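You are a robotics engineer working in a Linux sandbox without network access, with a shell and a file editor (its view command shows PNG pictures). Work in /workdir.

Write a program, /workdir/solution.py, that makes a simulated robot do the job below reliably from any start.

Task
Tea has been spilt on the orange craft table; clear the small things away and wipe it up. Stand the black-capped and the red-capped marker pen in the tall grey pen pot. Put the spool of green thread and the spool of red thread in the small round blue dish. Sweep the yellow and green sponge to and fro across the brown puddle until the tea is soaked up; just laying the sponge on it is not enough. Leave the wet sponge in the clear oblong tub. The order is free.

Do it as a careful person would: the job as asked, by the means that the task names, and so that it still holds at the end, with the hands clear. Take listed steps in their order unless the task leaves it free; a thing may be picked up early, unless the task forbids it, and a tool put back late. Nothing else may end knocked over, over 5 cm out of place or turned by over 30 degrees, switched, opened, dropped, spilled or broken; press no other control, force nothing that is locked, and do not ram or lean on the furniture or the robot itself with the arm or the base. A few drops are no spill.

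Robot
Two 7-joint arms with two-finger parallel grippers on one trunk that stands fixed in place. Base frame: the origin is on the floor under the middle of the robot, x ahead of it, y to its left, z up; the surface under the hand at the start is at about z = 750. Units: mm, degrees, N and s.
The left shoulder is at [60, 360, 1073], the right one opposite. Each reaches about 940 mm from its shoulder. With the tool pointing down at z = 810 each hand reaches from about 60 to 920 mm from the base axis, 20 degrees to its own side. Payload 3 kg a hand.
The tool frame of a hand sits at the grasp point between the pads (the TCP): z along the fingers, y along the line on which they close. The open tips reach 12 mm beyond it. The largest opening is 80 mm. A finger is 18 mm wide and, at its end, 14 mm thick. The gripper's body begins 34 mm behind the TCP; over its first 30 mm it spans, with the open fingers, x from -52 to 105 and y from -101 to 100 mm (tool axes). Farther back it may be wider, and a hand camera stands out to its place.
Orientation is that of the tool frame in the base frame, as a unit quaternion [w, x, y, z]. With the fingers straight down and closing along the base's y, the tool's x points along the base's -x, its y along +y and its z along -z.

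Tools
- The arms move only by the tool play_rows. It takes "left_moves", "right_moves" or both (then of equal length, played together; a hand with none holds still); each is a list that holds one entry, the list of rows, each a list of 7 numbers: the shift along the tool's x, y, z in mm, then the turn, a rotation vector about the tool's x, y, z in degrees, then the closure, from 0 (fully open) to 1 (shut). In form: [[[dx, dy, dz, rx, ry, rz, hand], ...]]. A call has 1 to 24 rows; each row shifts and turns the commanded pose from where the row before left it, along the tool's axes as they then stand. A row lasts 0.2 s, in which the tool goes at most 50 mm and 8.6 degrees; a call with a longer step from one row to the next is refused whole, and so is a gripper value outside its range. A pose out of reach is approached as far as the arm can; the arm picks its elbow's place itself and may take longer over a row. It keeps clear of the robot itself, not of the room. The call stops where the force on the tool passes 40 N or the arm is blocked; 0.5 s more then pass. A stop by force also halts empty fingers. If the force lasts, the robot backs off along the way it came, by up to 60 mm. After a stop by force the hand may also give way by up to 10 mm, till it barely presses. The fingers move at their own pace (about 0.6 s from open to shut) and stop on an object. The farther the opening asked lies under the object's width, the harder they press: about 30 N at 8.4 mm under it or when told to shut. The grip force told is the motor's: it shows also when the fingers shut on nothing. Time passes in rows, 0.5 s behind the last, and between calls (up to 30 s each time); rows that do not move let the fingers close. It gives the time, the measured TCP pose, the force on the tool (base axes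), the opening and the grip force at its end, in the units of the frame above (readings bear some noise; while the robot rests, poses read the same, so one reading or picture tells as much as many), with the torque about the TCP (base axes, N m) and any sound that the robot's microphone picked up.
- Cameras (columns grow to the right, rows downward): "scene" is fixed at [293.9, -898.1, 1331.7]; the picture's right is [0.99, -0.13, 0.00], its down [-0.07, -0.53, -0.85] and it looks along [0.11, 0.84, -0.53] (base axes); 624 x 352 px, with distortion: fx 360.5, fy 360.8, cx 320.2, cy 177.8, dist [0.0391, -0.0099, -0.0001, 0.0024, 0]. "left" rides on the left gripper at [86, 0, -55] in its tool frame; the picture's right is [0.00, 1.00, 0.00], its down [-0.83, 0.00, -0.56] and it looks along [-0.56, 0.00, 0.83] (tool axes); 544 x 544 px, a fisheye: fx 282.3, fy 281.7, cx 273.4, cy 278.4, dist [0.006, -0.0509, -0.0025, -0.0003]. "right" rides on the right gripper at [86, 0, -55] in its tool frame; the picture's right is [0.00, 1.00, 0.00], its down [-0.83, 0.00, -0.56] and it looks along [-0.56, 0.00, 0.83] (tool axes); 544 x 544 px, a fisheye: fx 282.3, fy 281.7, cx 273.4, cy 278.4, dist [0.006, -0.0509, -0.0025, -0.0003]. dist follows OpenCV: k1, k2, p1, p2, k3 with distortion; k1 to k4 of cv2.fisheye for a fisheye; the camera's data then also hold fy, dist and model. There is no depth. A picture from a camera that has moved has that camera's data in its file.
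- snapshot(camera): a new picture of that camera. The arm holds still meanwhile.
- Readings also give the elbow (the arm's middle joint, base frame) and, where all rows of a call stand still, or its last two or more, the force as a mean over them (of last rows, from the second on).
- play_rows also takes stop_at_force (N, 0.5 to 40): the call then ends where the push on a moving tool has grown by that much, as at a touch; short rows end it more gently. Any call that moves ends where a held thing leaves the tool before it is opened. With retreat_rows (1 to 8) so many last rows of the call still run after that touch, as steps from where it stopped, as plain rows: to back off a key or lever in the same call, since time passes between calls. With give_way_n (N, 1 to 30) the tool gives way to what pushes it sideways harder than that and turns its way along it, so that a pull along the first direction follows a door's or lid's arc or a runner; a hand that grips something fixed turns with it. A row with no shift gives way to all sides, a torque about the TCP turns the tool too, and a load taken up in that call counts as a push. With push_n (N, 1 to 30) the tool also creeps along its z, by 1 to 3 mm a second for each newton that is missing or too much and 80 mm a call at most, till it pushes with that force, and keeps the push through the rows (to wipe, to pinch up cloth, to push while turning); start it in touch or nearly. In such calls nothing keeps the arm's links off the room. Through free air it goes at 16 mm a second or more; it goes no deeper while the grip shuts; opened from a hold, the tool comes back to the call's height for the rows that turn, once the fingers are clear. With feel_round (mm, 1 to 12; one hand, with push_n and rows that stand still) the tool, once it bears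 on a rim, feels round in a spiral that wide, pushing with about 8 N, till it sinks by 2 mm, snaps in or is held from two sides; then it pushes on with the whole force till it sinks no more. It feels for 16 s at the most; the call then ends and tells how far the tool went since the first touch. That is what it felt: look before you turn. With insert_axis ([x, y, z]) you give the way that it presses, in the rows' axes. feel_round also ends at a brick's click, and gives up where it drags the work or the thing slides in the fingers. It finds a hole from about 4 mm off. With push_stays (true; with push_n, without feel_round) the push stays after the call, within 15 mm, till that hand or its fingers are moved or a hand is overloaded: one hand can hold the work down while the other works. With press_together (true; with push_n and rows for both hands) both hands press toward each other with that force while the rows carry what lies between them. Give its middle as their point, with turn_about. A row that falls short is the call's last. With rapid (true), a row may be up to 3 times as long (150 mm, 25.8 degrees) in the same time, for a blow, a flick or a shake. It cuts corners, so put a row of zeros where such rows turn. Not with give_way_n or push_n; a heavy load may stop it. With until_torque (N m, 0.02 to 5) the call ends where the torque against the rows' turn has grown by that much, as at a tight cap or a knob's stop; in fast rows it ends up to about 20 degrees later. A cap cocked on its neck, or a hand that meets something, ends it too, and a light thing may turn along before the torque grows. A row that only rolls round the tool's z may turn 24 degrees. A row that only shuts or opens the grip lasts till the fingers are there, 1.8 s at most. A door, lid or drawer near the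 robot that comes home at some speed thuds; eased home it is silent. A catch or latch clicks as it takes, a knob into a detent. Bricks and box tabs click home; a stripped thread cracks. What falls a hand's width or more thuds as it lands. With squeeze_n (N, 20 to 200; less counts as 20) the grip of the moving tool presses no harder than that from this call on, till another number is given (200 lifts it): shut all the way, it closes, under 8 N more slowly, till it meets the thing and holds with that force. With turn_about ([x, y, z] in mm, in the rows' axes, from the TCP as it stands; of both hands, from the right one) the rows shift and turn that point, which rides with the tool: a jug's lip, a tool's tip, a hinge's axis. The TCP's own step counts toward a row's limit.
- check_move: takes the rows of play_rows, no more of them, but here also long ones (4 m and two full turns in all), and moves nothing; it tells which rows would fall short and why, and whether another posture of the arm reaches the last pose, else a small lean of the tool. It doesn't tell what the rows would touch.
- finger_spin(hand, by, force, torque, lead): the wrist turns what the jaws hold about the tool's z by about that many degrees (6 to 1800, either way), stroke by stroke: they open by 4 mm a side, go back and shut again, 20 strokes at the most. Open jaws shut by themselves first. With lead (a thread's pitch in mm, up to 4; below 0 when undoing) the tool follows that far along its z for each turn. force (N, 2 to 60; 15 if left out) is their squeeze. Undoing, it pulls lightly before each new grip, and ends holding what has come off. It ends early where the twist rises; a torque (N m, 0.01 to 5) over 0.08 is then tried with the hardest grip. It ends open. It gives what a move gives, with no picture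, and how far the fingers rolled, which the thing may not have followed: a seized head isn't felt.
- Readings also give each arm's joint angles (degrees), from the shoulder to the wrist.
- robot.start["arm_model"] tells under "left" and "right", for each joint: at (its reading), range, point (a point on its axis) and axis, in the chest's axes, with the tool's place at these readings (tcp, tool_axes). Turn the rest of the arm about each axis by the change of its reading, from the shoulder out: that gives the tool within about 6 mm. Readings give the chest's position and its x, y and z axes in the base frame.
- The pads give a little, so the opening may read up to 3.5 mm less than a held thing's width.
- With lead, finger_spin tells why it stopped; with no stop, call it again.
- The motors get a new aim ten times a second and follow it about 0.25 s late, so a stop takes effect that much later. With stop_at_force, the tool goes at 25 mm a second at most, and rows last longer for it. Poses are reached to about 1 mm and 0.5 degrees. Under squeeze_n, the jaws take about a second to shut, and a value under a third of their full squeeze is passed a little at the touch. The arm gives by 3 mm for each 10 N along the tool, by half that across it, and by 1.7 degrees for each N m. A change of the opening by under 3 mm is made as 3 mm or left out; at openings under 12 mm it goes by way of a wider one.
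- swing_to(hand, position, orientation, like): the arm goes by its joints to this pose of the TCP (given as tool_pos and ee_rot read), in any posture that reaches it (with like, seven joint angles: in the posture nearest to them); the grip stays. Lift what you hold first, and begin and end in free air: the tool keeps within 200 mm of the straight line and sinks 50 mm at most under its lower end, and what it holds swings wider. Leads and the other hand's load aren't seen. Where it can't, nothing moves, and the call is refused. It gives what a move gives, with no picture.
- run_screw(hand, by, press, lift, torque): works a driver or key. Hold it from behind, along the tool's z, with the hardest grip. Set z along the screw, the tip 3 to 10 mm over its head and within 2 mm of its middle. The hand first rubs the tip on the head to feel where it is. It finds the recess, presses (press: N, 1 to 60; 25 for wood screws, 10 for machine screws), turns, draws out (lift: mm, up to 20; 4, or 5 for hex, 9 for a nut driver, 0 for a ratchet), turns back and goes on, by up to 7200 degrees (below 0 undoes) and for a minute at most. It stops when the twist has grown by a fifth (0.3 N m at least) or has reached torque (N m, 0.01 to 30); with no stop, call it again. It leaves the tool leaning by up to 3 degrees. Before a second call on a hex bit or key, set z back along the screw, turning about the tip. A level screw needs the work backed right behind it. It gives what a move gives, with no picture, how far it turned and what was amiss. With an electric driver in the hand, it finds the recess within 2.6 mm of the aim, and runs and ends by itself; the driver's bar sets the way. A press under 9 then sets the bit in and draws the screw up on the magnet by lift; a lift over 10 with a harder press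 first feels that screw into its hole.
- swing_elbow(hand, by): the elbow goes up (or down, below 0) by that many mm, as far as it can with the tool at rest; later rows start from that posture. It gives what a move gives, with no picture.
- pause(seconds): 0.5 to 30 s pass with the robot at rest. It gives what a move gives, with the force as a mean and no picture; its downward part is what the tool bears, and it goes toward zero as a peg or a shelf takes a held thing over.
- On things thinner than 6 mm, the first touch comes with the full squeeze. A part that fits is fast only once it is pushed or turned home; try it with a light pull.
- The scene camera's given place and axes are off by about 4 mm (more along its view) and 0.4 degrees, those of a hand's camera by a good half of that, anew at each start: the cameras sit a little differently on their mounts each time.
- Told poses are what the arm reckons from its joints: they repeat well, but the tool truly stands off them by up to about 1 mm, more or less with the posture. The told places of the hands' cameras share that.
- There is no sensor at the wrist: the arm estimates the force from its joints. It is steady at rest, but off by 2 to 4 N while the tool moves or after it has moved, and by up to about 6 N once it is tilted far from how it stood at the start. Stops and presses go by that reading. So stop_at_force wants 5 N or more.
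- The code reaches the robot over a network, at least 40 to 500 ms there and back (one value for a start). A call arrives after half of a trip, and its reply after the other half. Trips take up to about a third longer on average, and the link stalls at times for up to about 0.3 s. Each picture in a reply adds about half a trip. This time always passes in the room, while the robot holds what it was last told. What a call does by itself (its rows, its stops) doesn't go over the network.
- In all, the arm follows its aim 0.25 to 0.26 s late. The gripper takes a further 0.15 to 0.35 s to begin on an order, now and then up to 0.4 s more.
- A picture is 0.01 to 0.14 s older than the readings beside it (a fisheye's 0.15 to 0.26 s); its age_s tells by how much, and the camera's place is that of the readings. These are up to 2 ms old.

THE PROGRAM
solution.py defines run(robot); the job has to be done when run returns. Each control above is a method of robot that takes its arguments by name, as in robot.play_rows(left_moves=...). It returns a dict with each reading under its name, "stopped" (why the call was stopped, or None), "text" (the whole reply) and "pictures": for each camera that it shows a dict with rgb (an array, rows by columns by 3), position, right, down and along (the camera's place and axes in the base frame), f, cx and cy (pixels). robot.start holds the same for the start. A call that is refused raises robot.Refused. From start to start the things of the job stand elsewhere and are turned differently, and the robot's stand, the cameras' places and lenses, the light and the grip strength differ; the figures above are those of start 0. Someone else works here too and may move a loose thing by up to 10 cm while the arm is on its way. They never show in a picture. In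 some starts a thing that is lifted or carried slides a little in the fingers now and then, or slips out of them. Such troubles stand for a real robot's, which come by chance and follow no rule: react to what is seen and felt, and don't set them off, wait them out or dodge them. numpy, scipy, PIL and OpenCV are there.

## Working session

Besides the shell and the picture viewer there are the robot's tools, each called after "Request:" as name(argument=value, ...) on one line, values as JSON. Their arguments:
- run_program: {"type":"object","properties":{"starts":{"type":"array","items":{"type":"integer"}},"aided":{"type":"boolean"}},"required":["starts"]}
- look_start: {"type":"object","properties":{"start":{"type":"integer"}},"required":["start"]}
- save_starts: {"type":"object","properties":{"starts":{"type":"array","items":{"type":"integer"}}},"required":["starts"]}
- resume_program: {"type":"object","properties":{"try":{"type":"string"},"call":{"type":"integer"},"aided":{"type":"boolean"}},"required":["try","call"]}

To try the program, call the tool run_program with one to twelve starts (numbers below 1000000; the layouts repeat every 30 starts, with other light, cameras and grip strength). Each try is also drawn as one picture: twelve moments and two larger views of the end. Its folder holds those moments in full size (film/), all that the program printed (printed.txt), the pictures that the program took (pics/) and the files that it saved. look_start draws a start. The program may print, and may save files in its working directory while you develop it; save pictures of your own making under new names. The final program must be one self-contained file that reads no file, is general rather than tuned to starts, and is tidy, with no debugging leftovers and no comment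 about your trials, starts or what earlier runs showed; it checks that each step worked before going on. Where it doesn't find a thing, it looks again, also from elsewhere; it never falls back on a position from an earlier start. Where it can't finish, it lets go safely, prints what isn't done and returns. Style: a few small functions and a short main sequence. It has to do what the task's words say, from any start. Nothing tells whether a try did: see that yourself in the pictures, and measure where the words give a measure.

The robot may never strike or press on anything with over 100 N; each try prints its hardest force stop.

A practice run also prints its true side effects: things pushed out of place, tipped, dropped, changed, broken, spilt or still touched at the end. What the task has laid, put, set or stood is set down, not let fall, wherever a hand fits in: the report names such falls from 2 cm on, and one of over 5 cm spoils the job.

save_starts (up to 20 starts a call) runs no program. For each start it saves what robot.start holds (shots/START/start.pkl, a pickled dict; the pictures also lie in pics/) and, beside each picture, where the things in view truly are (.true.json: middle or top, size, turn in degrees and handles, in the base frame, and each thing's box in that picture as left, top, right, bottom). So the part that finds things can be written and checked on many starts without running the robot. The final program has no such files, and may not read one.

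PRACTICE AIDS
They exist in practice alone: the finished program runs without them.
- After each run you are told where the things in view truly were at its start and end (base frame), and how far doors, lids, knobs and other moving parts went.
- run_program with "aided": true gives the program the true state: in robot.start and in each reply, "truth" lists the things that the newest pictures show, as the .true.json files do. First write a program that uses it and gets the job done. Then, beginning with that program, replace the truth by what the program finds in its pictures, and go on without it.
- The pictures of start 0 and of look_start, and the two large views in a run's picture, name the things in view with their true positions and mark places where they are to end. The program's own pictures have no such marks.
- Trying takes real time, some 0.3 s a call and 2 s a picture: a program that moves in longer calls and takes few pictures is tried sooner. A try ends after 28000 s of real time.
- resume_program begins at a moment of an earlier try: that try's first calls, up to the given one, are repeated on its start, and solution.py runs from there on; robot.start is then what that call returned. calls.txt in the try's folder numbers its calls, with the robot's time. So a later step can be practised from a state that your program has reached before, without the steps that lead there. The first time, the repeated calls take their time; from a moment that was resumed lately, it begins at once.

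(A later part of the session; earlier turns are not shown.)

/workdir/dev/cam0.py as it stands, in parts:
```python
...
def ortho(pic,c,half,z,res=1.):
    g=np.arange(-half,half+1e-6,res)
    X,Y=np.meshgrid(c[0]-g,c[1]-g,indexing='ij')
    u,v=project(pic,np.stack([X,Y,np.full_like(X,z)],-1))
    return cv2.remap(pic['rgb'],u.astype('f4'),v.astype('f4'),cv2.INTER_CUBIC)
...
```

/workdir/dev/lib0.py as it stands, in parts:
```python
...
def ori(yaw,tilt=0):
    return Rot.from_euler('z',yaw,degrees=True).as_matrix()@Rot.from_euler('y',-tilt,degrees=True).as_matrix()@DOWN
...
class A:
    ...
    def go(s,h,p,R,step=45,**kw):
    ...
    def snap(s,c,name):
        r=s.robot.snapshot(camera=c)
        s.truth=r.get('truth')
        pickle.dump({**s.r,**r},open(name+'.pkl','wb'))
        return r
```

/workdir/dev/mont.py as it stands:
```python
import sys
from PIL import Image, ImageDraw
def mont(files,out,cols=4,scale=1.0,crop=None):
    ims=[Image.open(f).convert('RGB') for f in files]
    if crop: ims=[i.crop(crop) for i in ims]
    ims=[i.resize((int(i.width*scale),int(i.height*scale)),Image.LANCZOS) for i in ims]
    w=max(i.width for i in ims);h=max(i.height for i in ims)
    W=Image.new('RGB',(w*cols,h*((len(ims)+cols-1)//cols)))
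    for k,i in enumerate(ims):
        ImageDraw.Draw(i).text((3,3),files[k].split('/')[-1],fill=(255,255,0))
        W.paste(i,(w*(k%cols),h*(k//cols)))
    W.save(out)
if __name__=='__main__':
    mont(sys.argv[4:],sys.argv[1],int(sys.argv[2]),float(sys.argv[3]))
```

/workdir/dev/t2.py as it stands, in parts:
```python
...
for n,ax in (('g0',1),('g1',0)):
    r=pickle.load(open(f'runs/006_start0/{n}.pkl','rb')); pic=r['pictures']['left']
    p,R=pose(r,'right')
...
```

Request:
resume_program(try="005_start0", call=30, aided=true)

```text
start 0: the program ran to its end; ended at 93 s after 26 calls; force stops 0; side effects: none; picture: runs/007_start0/film.png
truly, at the start (base frame, mm): marker pen middle [565.0, 419.0, 759.0], turned 120.0 degrees; pen pot middle [450.0, 520.0, 799.0], turned -155.0 degrees; marker pen middle [735.0, 345.0, 759.0], turned -113.0 degrees; thread spool middle [648.0, -322.0, 771.0], turned 12.0 degrees; dish for yarn ends middle [541.0, -235.0, 773.0], turned -80.0 degrees; thread spool middle [531.0, -419.0, 771.0], turned -148.0 degrees; sponge middle [478.0, -102.0, 766.0]; plastic tub middle [411.0, -430.0, 780.0], turned 69.0 degrees
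truly, at the end (base frame, mm): marker pen middle [565.0, 419.0, 759.0], turned 120.0 degrees; pen pot middle [450.0, 520.0, 799.0], turned -155.0 degrees; marker pen middle [735.0, 345.0, 759.0], turned -113.0 degrees; thread spool middle [648.0, -322.0, 771.0], turned 12.0 degrees; dish for yarn ends middle [541.0, -235.0, 773.0], turned -80.0 degrees; thread spool middle [531.0, -419.0, 771.0], turned -148.0 degrees; sponge middle [408.0, -438.0, 770.0]; plastic tub middle [411.0, -429.0, 780.0], turned 69.0 degrees; red yarn middle [695.0, 511.0, 753.0]
0, 1.1, -1.3] w 49.7 4.5 t 61.0 []
right -> [ 420 -100  772] err [ 0.3  0.1 -0.1] 0.1 F [0.2, 0.6, -0.6] w 49.7 5.6 t 62.5 []
right grip 80 -> 79.7 0.1 None
right -> [ 420 -100  779] err [ 0.2 -0.1 -0.3] 0.2 F [-0.1, 0.7, -2.6] w 79.7 0.0 t 65.3 []
right -> [ 388 -100  779] err [-0.1  0.4 -0.3] 0.2 F [0.6, 1.9, -1.0] w 79.7 0.0 t 66.8 []
[('sponge', [421.0, -100.0, 766.0], [[376.0, -70.0, 779.0], [376.0, -130.0, 779.0], [466.0, -130.0, 779.0], [466.0, -70.0, 779.0]], 782.0, None, None), ('plastic tub', [411.0, -430.0, 780.0], None, None, 69.0, 0)]
right grip 48 -> 49.0 4.9 None
right grip 48 -> 49.0 3.5 None
right -> [ 388 -100  900] err [-0.2  1.  -0.7] 0.2 F [0.5, 2.2, -2.6] w 48.8 2.8 t 73.0 []
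[('sponge', [420.0, -98.0, 879.0], [[375.0, -70.0, 875.0], [376.0, -128.0, 875.0], [467.0, -128.0, 883.0], [467.0, -68.0, 883.0]], 902.0, None, None), ('plastic tub', [411.0, -430.0, 780.0], None, None, 69.0, 0)]
right -> [ 406. -444.  920.] err [ 2.  -0.4  1.8] 0.5 F [-1.2, 3.5, -1.4] w 48.8 3.1 t 77.9 []
[('sponge', [412.0, -431.0, 886.0], [[372.0, -458.0, 911.0], [426.0, -477.0, 910.0], [453.0, -402.0, 862.0], [397.0, -383.0, 862.0]], 931.0, None, None), ('plastic tub', [411.0, -430.0, 780.0], None, None, 69.0, 0)]
right -> [ 406. -444.  840.] err [ 0.2 -0.4  0.3] 0.3 F [-1.0, 3.6, -0.1] w 48.8 3.4 t 81.2 []
right -> [ 406. -444.  828.] err [-0.9  0.9 -0.1] 0.1 F [-0.3, 2.3, 0.5] w 48.8 2.9 t 83.1 []
[('sponge', [410.0, -429.0, 795.0], [[369.0, -457.0, 817.0], [424.0, -476.0, 816.0], [452.0, -399.0, 775.0], [396.0, -379.0, 774.0]], 837.0, None, None), ('plastic tub', [411.0, -430.0, 780.0], None, None, 69.0, 0)]
right grip 76 -> 75.8 0.0 None
[('sponge', [408.0, -438.0, 770.0], [[365.0, -469.0, 783.0], [420.0, -490.0, 783.0], [452.0, -406.0, 783.0], [396.0, -385.0, 783.0]], 786.0, None, None), ('plastic tub', [411.0, -429.0, 780.0], None, None, 69.0, 0)]
right -> [ 406. -444.  920.] err [ 0.1  0.1 -1.1] 0.2 F [0.4, 1.5, -2.6] w 75.8 0.1 t 88.9 []
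[('sponge', [408.0, -438.0, 770.0], [[365.0, -469.0, 783.0], [420.0, -490.0, 783.0], [452.0, -406.0, 783.0], [396.0, -385.0, 783.0]], 786.0, None, None), ('plastic tub', [411.0, -429.0, 780.0], None, None, 69.0, 0)]
right -> [ 450 -200 1000] err [ 2.4  0.4 -0.3] 0.4 F [1.2, 0.9, -1.6] w 75.8 0.0 t 92.4 []
[('sponge', [408.0, -438.0, 770.0], [[365.0, -469.0, 783.0], [420.0, -490.0, 783.0], [452.0, -406.0, 783.0], [396.0, -385.0, 783.0]], 786.0, None, None), ('plastic tub', [411.0, -429.0, 780.0], None, None, 69.0, 0)]
```

```bash
cd /workdir; python3 dev/mont.py view/m.png 5 0.65 $(ls runs/007_start0/pics/0[0-9][0-9]_*.png | tail -10)
```

```text
(no output)
```

View /workdir/view/m.png

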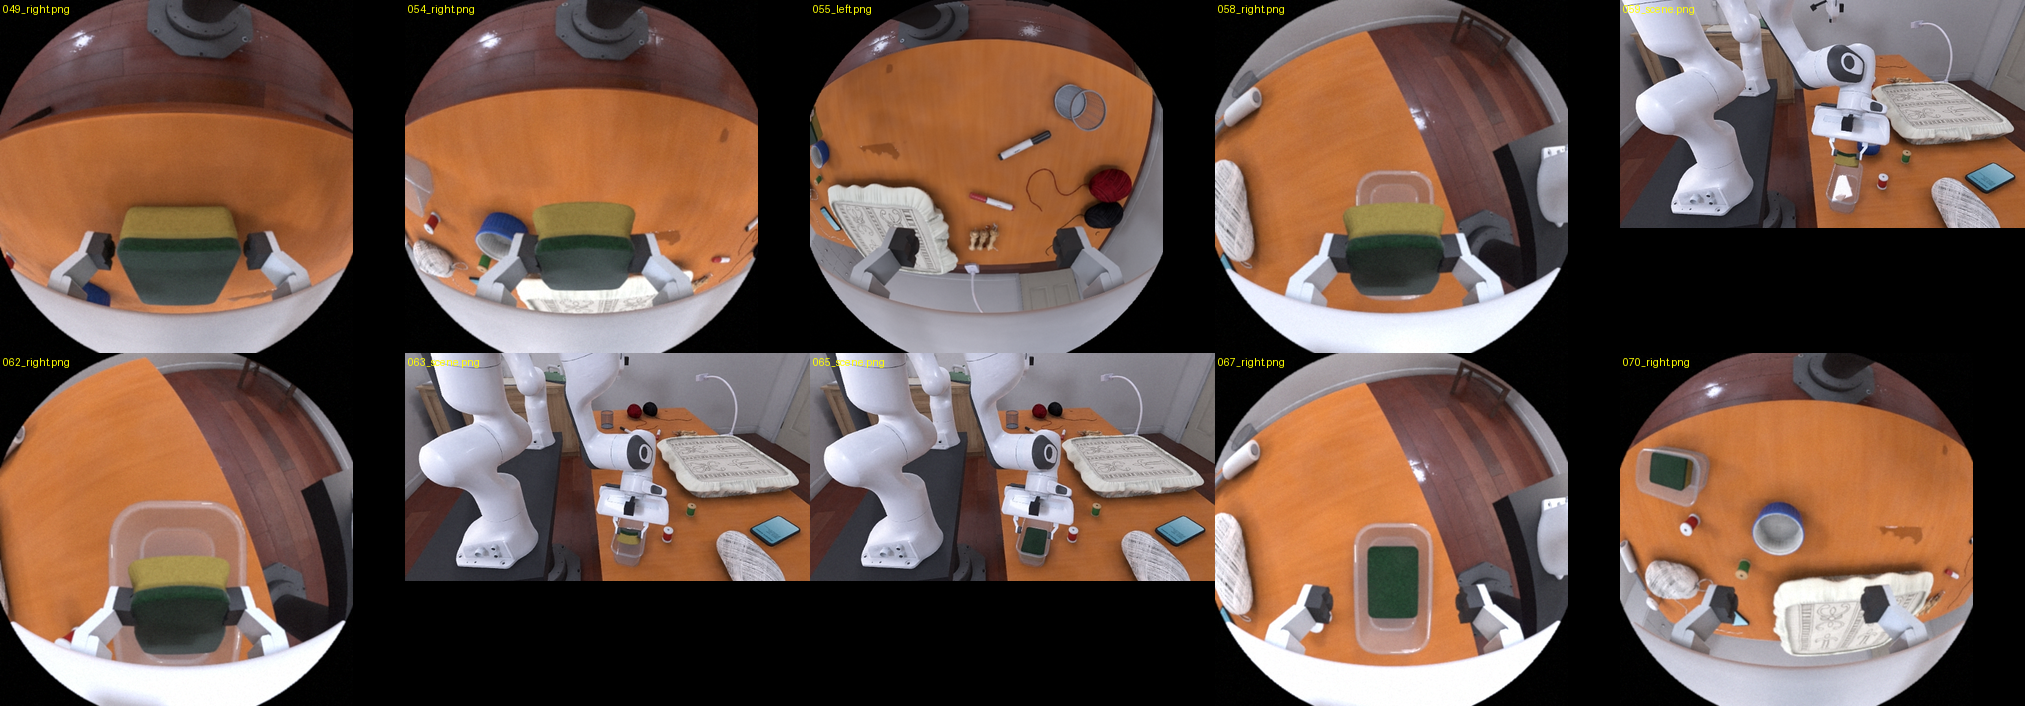

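```bash
cd /workdir; cat > dev/t3.py <<'E'
import sys; sys.path.insert(0,'dev')
from cam0 import *
from PIL import Image
L=lambda r,n,c: pickle.load(open(f'runs/{r}_start0/{n}.pkl','rb'))['pictures'][c]
ims=[];ims2=[]
for r,n,c in [('005','p0','left'),('005','p1','left'),('005','p2','left'),('007','b2','left'),('007','g','right')]:
    o=ortho(L(r,n,c),(480,20),200,750,1).astype('f4')
    o=cv2.GaussianBlur(o,(0,0),1.2)
    m=np.median(o.reshape(-1,3),0)
    ims.append(np.clip(128+(o/m-1)*400,0,255).astype('u1'))
    g=np.log(o[...,0]+1)-np.log(o[...,1]+1); g-=np.median(g)
    ims2.append(np.repeat(np.clip(128+g*1000,0,255).astype('u1')[...,None],3,2))
    print(m,o[150,180],o[130,200])
Image.fromarray(np.vstack([np.hstack(ims),np.hstack(ims2)])).save('view/m.png')
E
python3 dev/t3.py
```

```text
[146.7668   87.76173  48.18865] [127.389366  68.18919   30.990599] [129.39767   69.774536  32.63652 ]
[162.18169   95.536224  51.655613] [131.65956   71.54508   33.398563] [132.39874  72.87424  33.62207]
[163.21362   96.454834  51.90164 ] [156.07431  90.86702  48.83568] [131.71367  72.8547   35.26271]
[159.66211  94.02574  50.60586] [157.90453   91.992516  48.89062 ] [130.67358  71.53145  33.43216]
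[190.70216  112.976395  60.83082 ] [205.21315  122.925446  65.29402 ] [202.56879  122.559204  66.310524]
```

View /workdir/view/m.png

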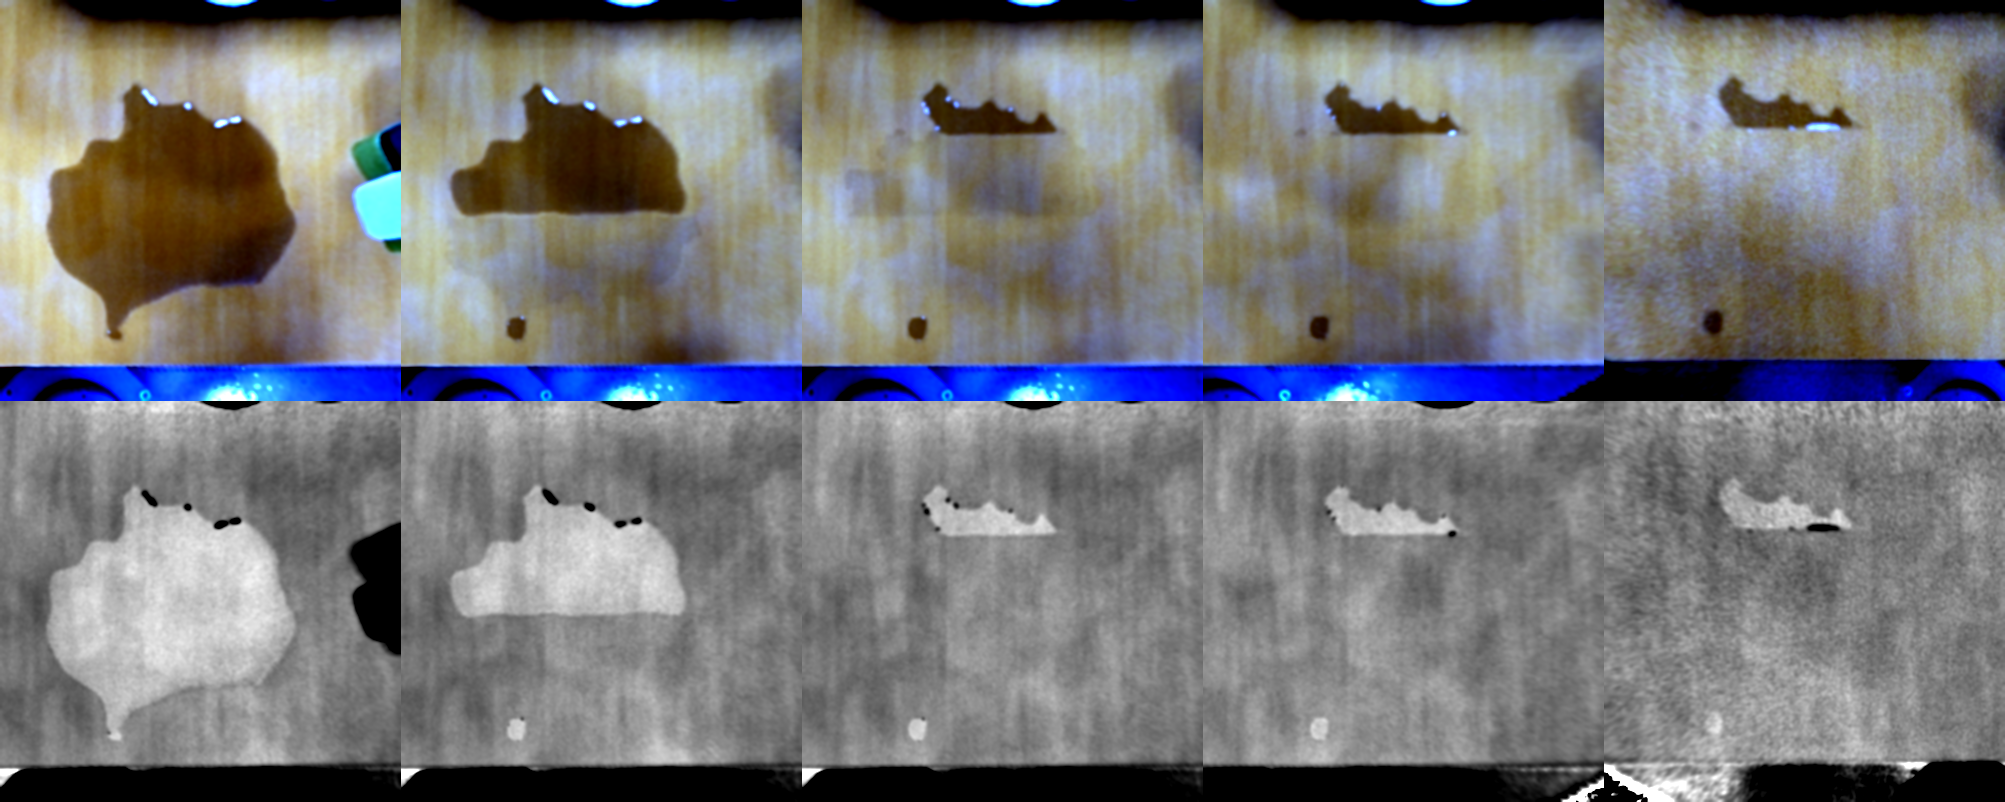

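```bash
cd /workdir; cat > dev/exp5.py <<'E'
def run(robot):
    a=A(robot)
    import builtins
    rng=np.random.default_rng(int(abs(robot.start['left_tool_pos'][0])*10))
    global print
    print=lambda *a,**k: None
    T={}
    def note():
        for t in a.truth: T[(t['name'],tuple(t['centre']))]=t
    for h,s in (('left',1),('right',-1)):
        for i,p in enumerate([(560,170,1100),(740,330,1080),(480,480,1100)]):
            a.go(h,[p[0],p[1]*s,p[2]],ori(0,-10))
            a.snap(h,f'survey_{h}{i}'); note()
    k=0
    for h,s,names in (('left',1,('marker pen','pen pot')),('right',-1,('thread spool','dish for yarn ends','sponge','plastic tub'))):
        for t in list(T.values()):
            if t['name'] not in names: continue
            c=np.array(t['centre'],float); sh=np.array([60,360*s,0.])
            d=c-sh; d[2]=0; dist=np.linalg.norm(d); psi=np.degrees(np.arctan2(d[1],d[0]))
            R=ori(psi+rng.uniform(-80,80),rng.uniform(-30,5) if dist<680 else 0)
            p=c-R[:,2]*rng.uniform(110,150); p[2]=max(p[2],900 if h=='right' else 930)
            if dist>770: p-=d/dist*(dist-770)
            a.go(h,p,R); a.snap(h,f'close_{k}'); k+=1
        a.go(h,[480,480*s,1100],ori(0,-10))
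    builtins.print('done')
E
cat dev/lib0.py dev/exp5.py > solution.py
```

```text
(no output)
```

Request:
run_program(starts=[40,41,42,43,44,45,46,47,48,49], aided=true)

```text
start 40: the program ran to its end; ended at 47 s after 30 calls; force stops 0; side effects: none; picture: runs/008_start40/film.png
truly, at the start (base frame, mm): marker pen middle [753.0, 502.0, 759.0], turned -120.0 degrees; pen pot middle [622.0, 655.0, 799.0], turned 18.0 degrees; marker pen middle [595.0, 259.0, 759.0], turned 8.0 degrees; thread spool middle [662.0, -52.0, 771.0], turned 79.0 degrees; dish for yarn ends middle [604.0, -510.0, 773.0], turned 167.0 degrees; thread spool middle [640.0, -115.0, 771.0], turned 45.0 degrees; sponge middle [742.0, -70.0, 766.0]; plastic tub middle [610.0, -359.0, 780.0], turned 6.0 degrees
truly, at the end (base frame, mm): marker pen middle [753.0, 502.0, 759.0], turned -120.0 degrees; pen pot middle [622.0, 655.0, 799.0], turned 18.0 degrees; marker pen middle [595.0, 259.0, 759.0], turned 8.0 degrees; thread spool middle [662.0, -52.0, 771.0], turned 79.0 degrees; dish for yarn ends middle [604.0, -510.0, 773.0], turned 167.0 degrees; thread spool middle [640.0, -115.0, 771.0], turned 45.0 degrees; sponge middle [742.0, -70.0, 766.0]; plastic tub middle [610.0, -359.0, 780.0], turned 6.0 degrees
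done

start 41: the program ran to its end; ended at 45 s after 30 calls; force stops 0; side effects: none; picture: runs/008_start41/film.png
truly, at the start (base frame, mm): marker pen middle [567.0, 151.0, 759.0], turned 120.0 degrees; pen pot middle [552.0, 665.0, 799.0], turned 1.0 degrees; marker pen middle [643.0, 303.0, 759.0], turned 118.0 degrees; thread spool middle [816.0, -282.0, 771.0], turned -26.0 degrees; dish for yarn ends middle [668.0, -366.0, 773.0], turned 86.0 degrees; thread spool middle [570.0, -34.0, 771.0], turned 19.0 degrees; sponge middle [563.0, -141.0, 766.0]; plastic tub middle [702.0, -517.0, 780.0], turned 178.0 degrees
truly, at the end (base frame, mm): marker pen middle [567.0, 151.0, 759.0], turned 120.0 degrees; pen pot middle [552.0, 665.0, 799.0], turned 1.0 degrees; marker pen middle [643.0, 303.0, 759.0], turned 118.0 degrees; thread spool middle [816.0, -282.0, 771.0], turned -26.0 degrees; dish for yarn ends middle [668.0, -366.0, 773.0], turned 86.0 degrees; thread spool middle [570.0, -34.0, 771.0], turned 19.0 degrees; sponge middle [563.0, -141.0, 766.0]; plastic tub middle [702.0, -517.0, 780.0], turned 178.0 degrees
done

start 42: the program ran to its end; ended at 48 s after 30 calls; force stops 0; side effects: none; picture: runs/008_start42/film.png
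truly, at the start (base frame, mm): marker pen middle [761.0, 255.0, 759.0], turned 122.0 degrees; pen pot middle [613.0, 463.0, 799.0], turned 160.0 degrees; marker pen middle [684.0, 123.0, 759.0], turned 91.0 degrees; thread spool middle [838.0, -81.0, 771.0], turned -94.0 degrees; dish for yarn ends middle [718.0, -558.0, 773.0], turned -142.0 degrees; thread spool middle [635.0, -30.0, 771.0], turned -103.0 degrees; sponge middle [788.0, -205.0, 766.0]; plastic tub middle [805.0, -366.0, 780.0], turned -116.0 degrees
truly, at the end (base frame, mm): marker pen middle [761.0, 255.0, 759.0], turned 122.0 degrees; pen pot middle [613.0, 463.0, 799.0], turned 160.0 degrees; marker pen middle [684.0, 123.0, 759.0], turned 91.0 degrees; thread spool middle [838.0, -81.0, 771.0], turned -94.0 degrees; dish for yarn ends middle [718.0, -558.0, 773.0], turned -142.0 degrees; thread spool middle [635.0, -30.0, 771.0], turned -103.0 degrees; sponge middle [788.0, -205.0, 766.0]; plastic tub middle [805.0, -366.0, 780.0], turned -116.0 degrees
done

start 43: the program ran to its end; ended at 36 s after 30 calls; force stops 0; side effects: none; picture: runs/008_start43/film.png
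truly, at the start (base frame, mm): marker pen middle [710.0, 205.0, 759.0], turned 1.0 degrees; pen pot middle [643.0, 642.0, 799.0], turned -98.0 degrees; marker pen middle [826.0, 404.0, 759.0], turned -135.0 degrees; thread spool middle [722.0, -312.0, 771.0], turned 100.0 degrees; dish for yarn ends middle [676.0, -468.0, 773.0], turned 93.0 degrees; thread spool middle [801.0, 73.0, 771.0], turned 89.0 degrees; sponge middle [757.0, -231.0, 766.0]; plastic tub middle [630.0, -300.0, 780.0], turned 90.0 degrees
truly, at the end (base frame, mm): marker pen middle [710.0, 205.0, 759.0], turned 1.0 degrees; pen pot middle [643.0, 642.0, 799.0], turned -98.0 degrees; marker pen middle [826.0, 404.0, 759.0], turned -135.0 degrees; thread spool middle [722.0, -312.0, 771.0], turned 100.0 degrees; dish for yarn ends middle [676.0, -468.0, 773.0], turned 93.0 degrees; thread spool middle [801.0, 73.0, 771.0], turned 89.0 degrees; sponge middle [757.0, -231.0, 766.0]; plastic tub middle [630.0, -300.0, 780.0], turned 90.0 degrees
done

start 44: the program ran to its end; ended at 55 s after 30 calls; force stops 0; side effects: none; picture: runs/008_start44/film.png
truly, at the start (base frame, mm): marker pen middle [539.0, 251.0, 759.0], turned -78.0 degrees; pen pot middle [691.0, 662.0, 799.0], turned 157.0 degrees; marker pen middle [730.0, 121.0, 759.0], turned -64.0 degrees; thread spool middle [682.0, -174.0, 771.0], turned 179.0 degrees; dish for yarn ends middle [694.0, -327.0, 773.0], turned -75.0 degrees; thread spool middle [598.0, -148.0, 771.0], turned 179.0 degrees; sponge middle [751.0, -74.0, 766.0]; plastic tub middle [542.0, -315.0, 780.0], turned 6.0 degrees
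truly, at the end (base frame, mm): marker pen middle [539.0, 251.0, 759.0], turned -78.0 degrees; pen pot middle [691.0, 662.0, 799.0], turned 157.0 degrees; marker pen middle [730.0, 121.0, 759.0], turned -64.0 degrees; thread spool middle [682.0, -174.0, 771.0], turned 179.0 degrees; dish for yarn ends middle [694.0, -327.0, 773.0], turned -75.0 degrees; thread spool middle [598.0, -148.0, 771.0], turned 179.0 degrees; sponge middle [751.0, -74.0, 766.0]; plastic tub middle [542.0, -315.0, 780.0], turned 6.0 degrees
done

start 45: the program ran to its end; ended at 50 s after 30 calls; force stops 0; side effects: none; picture: runs/008_start45/film.png
truly, at the start (base frame, mm): marker pen middle [799.0, 93.0, 759.0], turned -64.0 degrees; pen pot middle [559.0, 448.0, 799.0], turned -58.0 degrees; marker pen middle [839.0, 316.0, 759.0], turned 2.0 degrees; thread spool middle [807.0, -362.0, 771.0], turned 30.0 degrees; dish for yarn ends middle [600.0, -411.0, 773.0], turned -51.0 degrees; thread spool middle [771.0, -115.0, 771.0], turned -111.0 degrees; sponge middle [618.0, -136.0, 766.0]; plastic tub middle [655.0, -641.0, 780.0], turned 158.0 degrees
truly, at the end (base frame, mm): marker pen middle [799.0, 93.0, 759.0], turned -64.0 degrees; pen pot middle [559.0, 448.0, 799.0], turned -58.0 degrees; marker pen middle [839.0, 316.0, 759.0], turned 2.0 degrees; thread spool middle [807.0, -362.0, 771.0], turned 30.0 degrees; dish for yarn ends middle [600.0, -411.0, 773.0], turned -51.0 degrees; thread spool middle [771.0, -115.0, 771.0], turned -111.0 degrees; sponge middle [618.0, -136.0, 766.0]; plastic tub middle [655.0, -641.0, 780.0], turned 158.0 degrees
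truly, parts that move: dial turns from 0 (shut) to 355 (open) degrees: 0 at the start, 0 to 0 on the way, 0 at the end
done

start 46: the program ran to its end; ended at 41 s after 30 calls; force stops 0; side effects: none; picture: runs/008_start46/film.png
truly, at the start (base frame, mm): marker pen middle [624.0, 54.0, 759.0], turned -71.0 degrees; pen pot middle [602.0, 622.0, 799.0], turned -96.0 degrees; marker pen middle [811.0, 224.0, 759.0], turned 76.0 degrees; thread spool middle [606.0, -293.0, 771.0], turned 179.0 degrees; dish for yarn ends middle [689.0, -389.0, 773.0], turned 127.0 degrees; thread spool middle [697.0, -183.0, 771.0], turned 173.0 degrees; sponge middle [840.0, -132.0, 766.0]; plastic tub middle [663.0, -578.0, 780.0], turned -85.0 degrees
truly, at the end (base frame, mm): marker pen middle [624.0, 54.0, 759.0], turned -71.0 degrees; pen pot middle [602.0, 622.0, 799.0], turned -96.0 degrees; marker pen middle [811.0, 224.0, 759.0], turned 76.0 degrees; thread spool middle [606.0, -293.0, 771.0], turned 179.0 degrees; dish for yarn ends middle [689.0, -389.0, 773.0], turned 127.0 degrees; thread spool middle [697.0, -183.0, 771.0], turned 173.0 degrees; sponge middle [840.0, -132.0, 766.0]; plastic tub middle [663.0, -578.0, 780.0], turned -85.0 degrees
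done

start 47: the program ran to its end; ended at 42 s after 30 calls; force stops 0; side effects: none; picture: runs/008_start47/film.png
truly, at the start (base frame, mm): marker pen middle [864.0, 406.0, 759.0], turned 6.0 degrees; pen pot middle [774.0, 582.0, 799.0], turned 20.0 degrees; marker pen middle [864.0, 506.0, 759.0], turned -90.0 degrees; thread spool middle [609.0, -175.0, 771.0], turned 11.0 degrees; dish for yarn ends middle [803.0, -501.0, 773.0], turned -129.0 degrees; thread spool middle [699.0, -167.0, 771.0], turned -97.0 degrees; sponge middle [744.0, -89.0, 766.0]; plastic tub middle [653.0, -286.0, 780.0], turned -24.0 degrees
truly, at the end (base frame, mm): marker pen middle [864.0, 406.0, 759.0], turned 6.0 degrees; pen pot middle [774.0, 582.0, 799.0], turned 20.0 degrees; marker pen middle [864.0, 506.0, 759.0], turned -90.0 degrees; thread spool middle [609.0, -175.0, 771.0], turned 11.0 degrees; dish for yarn ends middle [803.0, -501.0, 773.0], turned -129.0 degrees; thread spool middle [699.0, -167.0, 771.0], turned -97.0 degrees; sponge middle [744.0, -89.0, 766.0]; plastic tub middle [653.0, -286.0, 780.0], turned -24.0 degrees
truly, parts that move: dial turns from 0 (shut) to 355 (open) degrees: 0 at the start, 0 to 0 on the way, 0 at the end
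done

start 48: the program ran to its end; ended at 39 s after 30 calls; force stops 0; side effects: none; picture: runs/008_start48/film.png
truly, at the start (base frame, mm): marker pen middle [727.0, 134.0, 759.0], turned 79.0 degrees; pen pot middle [541.0, 465.0, 799.0], turned 146.0 degrees; marker pen middle [640.0, 358.0, 759.0], turned -108.0 degrees; thread spool middle [725.0, -170.0, 771.0], turned -141.0 degrees; dish for yarn ends middle [713.0, -293.0, 773.0], turned -137.0 degrees; thread spool middle [562.0, -109.0, 771.0], turned 30.0 degrees; sponge middle [575.0, -199.0, 766.0]; plastic tub middle [557.0, -400.0, 780.0], turned -109.0 degrees
truly, at the end (base frame, mm): marker pen middle [727.0, 134.0, 759.0], turned 79.0 degrees; pen pot middle [541.0, 465.0, 799.0], turned 146.0 degrees; marker pen middle [640.0, 358.0, 759.0], turned -108.0 degrees; thread spool middle [725.0, -170.0, 771.0], turned -141.0 degrees; dish for yarn ends middle [713.0, -293.0, 773.0], turned -137.0 degrees; thread spool middle [562.0, -109.0, 771.0], turned 30.0 degrees; sponge middle [575.0, -199.0, 766.0]; plastic tub middle [557.0, -400.0, 780.0], turned -109.0 degrees
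done

start 49: the program ran to its end; ended at 42 s after 30 calls; force stops 0; side effects: none; picture: runs/008_start49/film.png
truly, at the start (base frame, mm): marker pen middle [647.0, 129.0, 759.0], turned 8.0 degrees; pen pot middle [568.0, 402.0, 799.0], turned -80.0 degrees; marker pen middle [762.0, 286.0, 759.0], turned -140.0 degrees; thread spool middle [715.0, -431.0, 771.0], turned -171.0 degrees; dish for yarn ends middle [714.0, -533.0, 773.0], turned 85.0 degrees; thread spool middle [751.0, -29.0, 771.0], turned -60.0 degrees; sponge middle [649.0, -118.0, 766.0]; plastic tub middle [544.0, -379.0, 780.0], turned 59.0 degrees
truly, at the end (base frame, mm): marker pen middle [647.0, 129.0, 759.0], turned 8.0 degrees; pen pot middle [568.0, 402.0, 799.0], turned -80.0 degrees; marker pen middle [762.0, 286.0, 759.0], turned -140.0 degrees; thread spool middle [715.0, -431.0, 771.0], turned -171.0 degrees; dish for yarn ends middle [714.0, -533.0, 773.0], turned 85.0 degrees; thread spool middle [751.0, -29.0, 771.0], turned -60.0 degrees; sponge middle [649.0, -118.0, 766.0]; plastic tub middle [544.0, -379.0, 780.0], turned 59.0 degrees
truly, parts that move: dial turns from 0 (shut) to 355 (open) degrees: 0 at the start, 0 to 0 on the way, 0 at the end
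done
```

Request:
run_program(starts=[50,51,52,53,54,55,56,57,58,59], aided=true)

```text
start 50: the program ran to its end; ended at 44 s after 30 calls; force stops 0; side effects: none; picture: runs/009_start50/film.png
truly, at the start (base frame, mm): marker pen middle [570.0, 319.0, 759.0], turned -91.0 degrees; pen pot middle [642.0, 531.0, 799.0], turned 9.0 degrees; marker pen middle [777.0, 260.0, 759.0], turned 63.0 degrees; thread spool middle [592.0, -201.0, 771.0], turned -124.0 degrees; dish for yarn ends middle [793.0, -351.0, 773.0], turned -87.0 degrees; thread spool middle [705.0, -357.0, 771.0], turned -162.0 degrees; sponge middle [612.0, -110.0, 766.0]; plastic tub middle [628.0, -556.0, 780.0], turned 76.0 degrees
truly, at the end (base frame, mm): marker pen middle [570.0, 319.0, 759.0], turned -91.0 degrees; pen pot middle [642.0, 531.0, 799.0], turned 9.0 degrees; marker pen middle [777.0, 260.0, 759.0], turned 63.0 degrees; thread spool middle [592.0, -201.0, 771.0], turned -124.0 degrees; dish for yarn ends middle [793.0, -351.0, 773.0], turned -87.0 degrees; thread spool middle [705.0, -357.0, 771.0], turned -162.0 degrees; sponge middle [612.0, -110.0, 766.0]; plastic tub middle [628.0, -556.0, 780.0], turned 76.0 degrees
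done

start 51: the program ran to its end; ended at 39 s after 30 calls; force stops 0; side effects: none; picture: runs/009_start51/film.png
truly, at the start (base frame, mm): marker pen middle [557.0, 183.0, 759.0], turned -82.0 degrees; pen pot middle [692.0, 243.0, 799.0], turned 107.0 degrees; marker pen middle [736.0, 481.0, 759.0], turned 2.0 degrees; thread spool middle [815.0, -293.0, 771.0], turned -98.0 degrees; dish for yarn ends middle [557.0, -399.0, 773.0], turned -101.0 degrees; thread spool middle [717.0, -174.0, 771.0], turned -35.0 degrees; sponge middle [710.0, -389.0, 766.0]; plastic tub middle [625.0, -612.0, 780.0], turned 97.0 degrees
truly, at the end (base frame, mm): marker pen middle [557.0, 183.0, 759.0], turned -82.0 degrees; pen pot middle [692.0, 243.0, 799.0], turned 107.0 degrees; marker pen middle [736.0, 481.0, 759.0], turned 2.0 degrees; thread spool middle [815.0, -293.0, 771.0], turned -98.0 degrees; dish for yarn ends middle [557.0, -399.0, 773.0], turned -101.0 degrees; thread spool middle [717.0, -174.0, 771.0], turned -35.0 degrees; sponge middle [710.0, -389.0, 766.0]; plastic tub middle [625.0, -612.0, 780.0], turned 97.0 degrees
done

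start 52: the program ran to its end; ended at 40 s after 30 calls; force stops 0; side effects: none; picture: runs/009_start52/film.png
truly, at the start (base frame, mm): marker pen middle [671.0, 195.0, 759.0], turned 26.0 degrees; pen pot middle [718.0, 538.0, 799.0], turned -159.0 degrees; marker pen middle [781.0, 354.0, 759.0], turned 151.0 degrees; thread spool middle [629.0, -235.0, 771.0], turned -34.0 degrees; dish for yarn ends middle [594.0, -340.0, 773.0], turned 81.0 degrees; thread spool middle [723.0, -240.0, 771.0], turned 53.0 degrees; sponge middle [662.0, -97.0, 766.0]; plastic tub middle [609.0, -553.0, 780.0], turned 44.0 degrees
truly, at the end (base frame, mm): marker pen middle [671.0, 195.0, 759.0], turned 26.0 degrees; pen pot middle [718.0, 538.0, 799.0], turned -159.0 degrees; marker pen middle [781.0, 354.0, 759.0], turned 151.0 degrees; thread spool middle [629.0, -235.0, 771.0], turned -34.0 degrees; dish for yarn ends middle [594.0, -340.0, 773.0], turned 81.0 degrees; thread spool middle [723.0, -240.0, 771.0], turned 53.0 degrees; sponge middle [662.0, -97.0, 766.0]; plastic tub middle [609.0, -553.0, 780.0], turned 44.0 degrees
done

start 53: the program ran to its end; ended at 41 s after 30 calls; force stops 0; side effects: none; picture: runs/009_start53/film.png
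truly, at the start (base frame, mm): marker pen middle [436.0, 188.0, 759.0], turned -87.0 degrees; pen pot middle [456.0, 464.0, 799.0], turned -78.0 degrees; marker pen middle [784.0, 304.0, 759.0], turned -14.0 degrees; thread spool middle [508.0, -189.0, 771.0], turned 48.0 degrees; dish for yarn ends middle [671.0, -280.0, 773.0], turned 12.0 degrees; thread spool middle [555.0, -349.0, 771.0], turned -136.0 degrees; sponge middle [662.0, -168.0, 766.0]; plastic tub middle [488.0, -546.0, 780.0], turned -164.0 degrees
truly, at the end (base frame, mm): marker pen middle [436.0, 188.0, 759.0], turned -87.0 degrees; pen pot middle [456.0, 464.0, 799.0], turned -78.0 degrees; marker pen middle [784.0, 304.0, 759.0], turned -14.0 degrees; thread spool middle [508.0, -189.0, 771.0], turned 48.0 degrees; dish for yarn ends middle [671.0, -280.0, 773.0], turned 12.0 degrees; thread spool middle [555.0, -349.0, 771.0], turned -136.0 degrees; sponge middle [662.0, -168.0, 766.0]; plastic tub middle [488.0, -546.0, 780.0], turned -164.0 degrees; yarn skein middle [764.0, 600.0, 790.0], turned 90.0 degrees
done

start 54: the program ran to its end; ended at 46 s after 30 calls; force stops 0; side effects: none; picture: runs/009_start54/film.png
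truly, at the start (base frame, mm): marker pen middle [460.0, 199.0, 759.0], turned 79.0 degrees; pen pot middle [459.0, 488.0, 799.0], turned -21.0 degrees; marker pen middle [550.0, 340.0, 759.0], turned 73.0 degrees; thread spool middle [496.0, -37.0, 771.0], turned 20.0 degrees; dish for yarn ends middle [565.0, -287.0, 773.0], turned -95.0 degrees; thread spool middle [534.0, -92.0, 771.0], turned -128.0 degrees; sponge middle [458.0, -294.0, 766.0]; plastic tub middle [495.0, -525.0, 780.0], turned -52.0 degrees; red yarn middle [695.0, 511.0, 753.0]; yarn skein middle [695.0, -555.0, 798.0], turned 90.0 degrees
truly, at the end (base frame, mm): marker pen middle [460.0, 199.0, 759.0], turned 79.0 degrees; pen pot middle [459.0, 488.0, 799.0], turned -21.0 degrees; marker pen middle [550.0, 340.0, 759.0], turned 73.0 degrees; thread spool middle [496.0, -37.0, 771.0], turned 20.0 degrees; dish for yarn ends middle [565.0, -287.0, 773.0], turned -95.0 degrees; thread spool middle [534.0, -92.0, 771.0], turned -128.0 degrees; sponge middle [458.0, -294.0, 766.0]; plastic tub middle [495.0, -525.0, 780.0], turned -52.0 degrees; yarn skein middle [695.0, -555.0, 798.0], turned 90.0 degrees; red yarn middle [695.0, 511.0, 753.0]; yarn skein middle [664.0, 700.0, 790.0], turned 90.0 degrees
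truly, parts that move: phone holder's jaw slides from 0 (shut) to 20 (open) mm: -0 at the start, -0 to -0 on the way, -0 at the end
done

start 55: the program ran to its end; ended at 53 s after 30 calls; force stops 0; side effects: none; picture: runs/009_start55/film.png
truly, at the start (base frame, mm): marker pen middle [581.0, 432.0, 759.0], turned -62.0 degrees; pen pot middle [619.0, 703.0, 799.0], turned 46.0 degrees; marker pen middle [691.0, 327.0, 759.0], turned -165.0 degrees; thread spool middle [767.0, -188.0, 771.0], turned 66.0 degrees; dish for yarn ends middle [722.0, -394.0, 773.0], turned 71.0 degrees; thread spool middle [565.0, 30.0, 771.0], turned 12.0 degrees; sponge middle [571.0, -83.0, 766.0]; plastic tub middle [556.0, -323.0, 780.0], turned 86.0 degrees
truly, at the end (base frame, mm): marker pen middle [581.0, 432.0, 759.0], turned -62.0 degrees; pen pot middle [619.0, 703.0, 799.0], turned 46.0 degrees; marker pen middle [691.0, 327.0, 759.0], turned -165.0 degrees; thread spool middle [767.0, -188.0, 771.0], turned 66.0 degrees; dish for yarn ends middle [722.0, -394.0, 773.0], turned 71.0 degrees; thread spool middle [565.0, 30.0, 771.0], turned 12.0 degrees; sponge middle [571.0, -83.0, 766.0]; plastic tub middle [556.0, -323.0, 780.0], turned 86.0 degrees
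done

start 56: the program ran to its end; ended at 50 s after 30 calls; force stops 0; side effects: none; picture: runs/009_start56/film.png
truly, at the start (base frame, mm): marker pen middle [564.0, 236.0, 759.0], turned -142.0 degrees; pen pot middle [736.0, 601.0, 799.0], turned -90.0 degrees; marker pen middle [566.0, 401.0, 759.0], turned 73.0 degrees; thread spool middle [598.0, -229.0, 771.0], turned 178.0 degrees; dish for yarn ends middle [781.0, -174.0, 773.0], turned -172.0 degrees; thread spool middle [774.0, 16.0, 771.0], turned 124.0 degrees; sponge middle [579.0, -67.0, 766.0]; plastic tub middle [677.0, -446.0, 780.0], turned 44.0 degrees
truly, at the end (base frame, mm): marker pen middle [564.0, 236.0, 759.0], turned -142.0 degrees; pen pot middle [736.0, 601.0, 799.0], turned -90.0 degrees; marker pen middle [566.0, 401.0, 759.0], turned 73.0 degrees; thread spool middle [598.0, -229.0, 771.0], turned 178.0 degrees; dish for yarn ends middle [781.0, -174.0, 773.0], turned -172.0 degrees; thread spool middle [774.0, 16.0, 771.0], turned 124.0 degrees; sponge middle [579.0, -67.0, 766.0]; plastic tub middle [677.0, -446.0, 780.0], turned 44.0 degrees
done

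start 57: the program ran to its end; ended at 45 s after 30 calls; force stops 0; side effects: none; picture: runs/009_start57/film.png
truly, at the start (base frame, mm): marker pen middle [545.0, 481.0, 759.0], turned -94.0 degrees; pen pot middle [671.0, 710.0, 799.0], turned 41.0 degrees; marker pen middle [771.0, 276.0, 759.0], turned 122.0 degrees; thread spool middle [758.0, -104.0, 771.0], turned 88.0 degrees; dish for yarn ends middle [698.0, -462.0, 773.0], turned -167.0 degrees; thread spool middle [855.0, -296.0, 771.0], turned 83.0 degrees; sponge middle [680.0, -112.0, 766.0]; plastic tub middle [602.0, -296.0, 780.0], turned -115.0 degrees
truly, at the end (base frame, mm): marker pen middle [545.0, 481.0, 759.0], turned -94.0 degrees; pen pot middle [671.0, 710.0, 799.0], turned 41.0 degrees; marker pen middle [771.0, 276.0, 759.0], turned 122.0 degrees; thread spool middle [758.0, -104.0, 771.0], turned 88.0 degrees; dish for yarn ends middle [698.0, -462.0, 773.0], turned -167.0 degrees; thread spool middle [855.0, -296.0, 771.0], turned 83.0 degrees; sponge middle [680.0, -112.0, 766.0]; plastic tub middle [602.0, -296.0, 780.0], turned -115.0 degrees
truly, parts that move: dial turns from 0 (shut) to 355 (open) degrees: 0 at the start, 0 to 0 on the way, 0 at the end
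done

start 58: the program ran to its end; ended at 41 s after 30 calls; force stops 0; side effects: none; picture: runs/009_start58/film.png
truly, at the start (base frame, mm): marker pen middle [688.0, 89.0, 759.0], turned 166.0 degrees; pen pot middle [662.0, 611.0, 799.0], turned -168.0 degrees; marker pen middle [629.0, 190.0, 759.0], turned 49.0 degrees; thread spool middle [762.0, -60.0, 771.0], turned -127.0 degrees; dish for yarn ends middle [753.0, -334.0, 773.0], turned -112.0 degrees; thread spool middle [751.0, -430.0, 771.0], turned 8.0 degrees; sponge middle [652.0, -136.0, 766.0]; plastic tub middle [582.0, -624.0, 780.0], turned -179.0 degrees
truly, at the end (base frame, mm): marker pen middle [688.0, 89.0, 759.0], turned 166.0 degrees; pen pot middle [662.0, 611.0, 799.0], turned -168.0 degrees; marker pen middle [629.0, 190.0, 759.0], turned 49.0 degrees; thread spool middle [762.0, -60.0, 771.0], turned -127.0 degrees; dish for yarn ends middle [753.0, -334.0, 773.0], turned -112.0 degrees; thread spool middle [751.0, -430.0, 771.0], turned 8.0 degrees; sponge middle [652.0, -136.0, 766.0]; plastic tub middle [582.0, -624.0, 780.0], turned -179.0 degrees
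done

start 59: the program ran to its end; ended at 39 s after 30 calls; force stops 0; side effects: none; picture: runs/009_start59/film.png
truly, at the start (base frame, mm): marker pen middle [655.0, 262.0, 759.0], turned 31.0 degrees; pen pot middle [672.0, 377.0, 799.0], turned 134.0 degrees; marker pen middle [785.0, 452.0, 759.0], turned 109.0 degrees; thread spool middle [578.0, -267.0, 771.0], turned -128.0 degrees; dish for yarn ends middle [762.0, -261.0, 773.0], turned -132.0 degrees; thread spool middle [559.0, -45.0, 771.0], turned -141.0 degrees; sponge middle [649.0, -117.0, 766.0]; plastic tub middle [687.0, -500.0, 780.0], turned -102.0 degrees
truly, at the end (base frame, mm): marker pen middle [655.0, 262.0, 759.0], turned 31.0 degrees; pen pot middle [672.0, 377.0, 799.0], turned 134.0 degrees; marker pen middle [785.0, 452.0, 759.0], turned 109.0 degrees; thread spool middle [578.0, -267.0, 771.0], turned -128.0 degrees; dish for yarn ends middle [762.0, -261.0, 773.0], turned -132.0 degrees; thread spool middle [559.0, -45.0, 771.0], turned -141.0 degrees; sponge middle [649.0, -117.0, 766.0]; plastic tub middle [687.0, -500.0, 780.0], turned -102.0 degrees
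done
```

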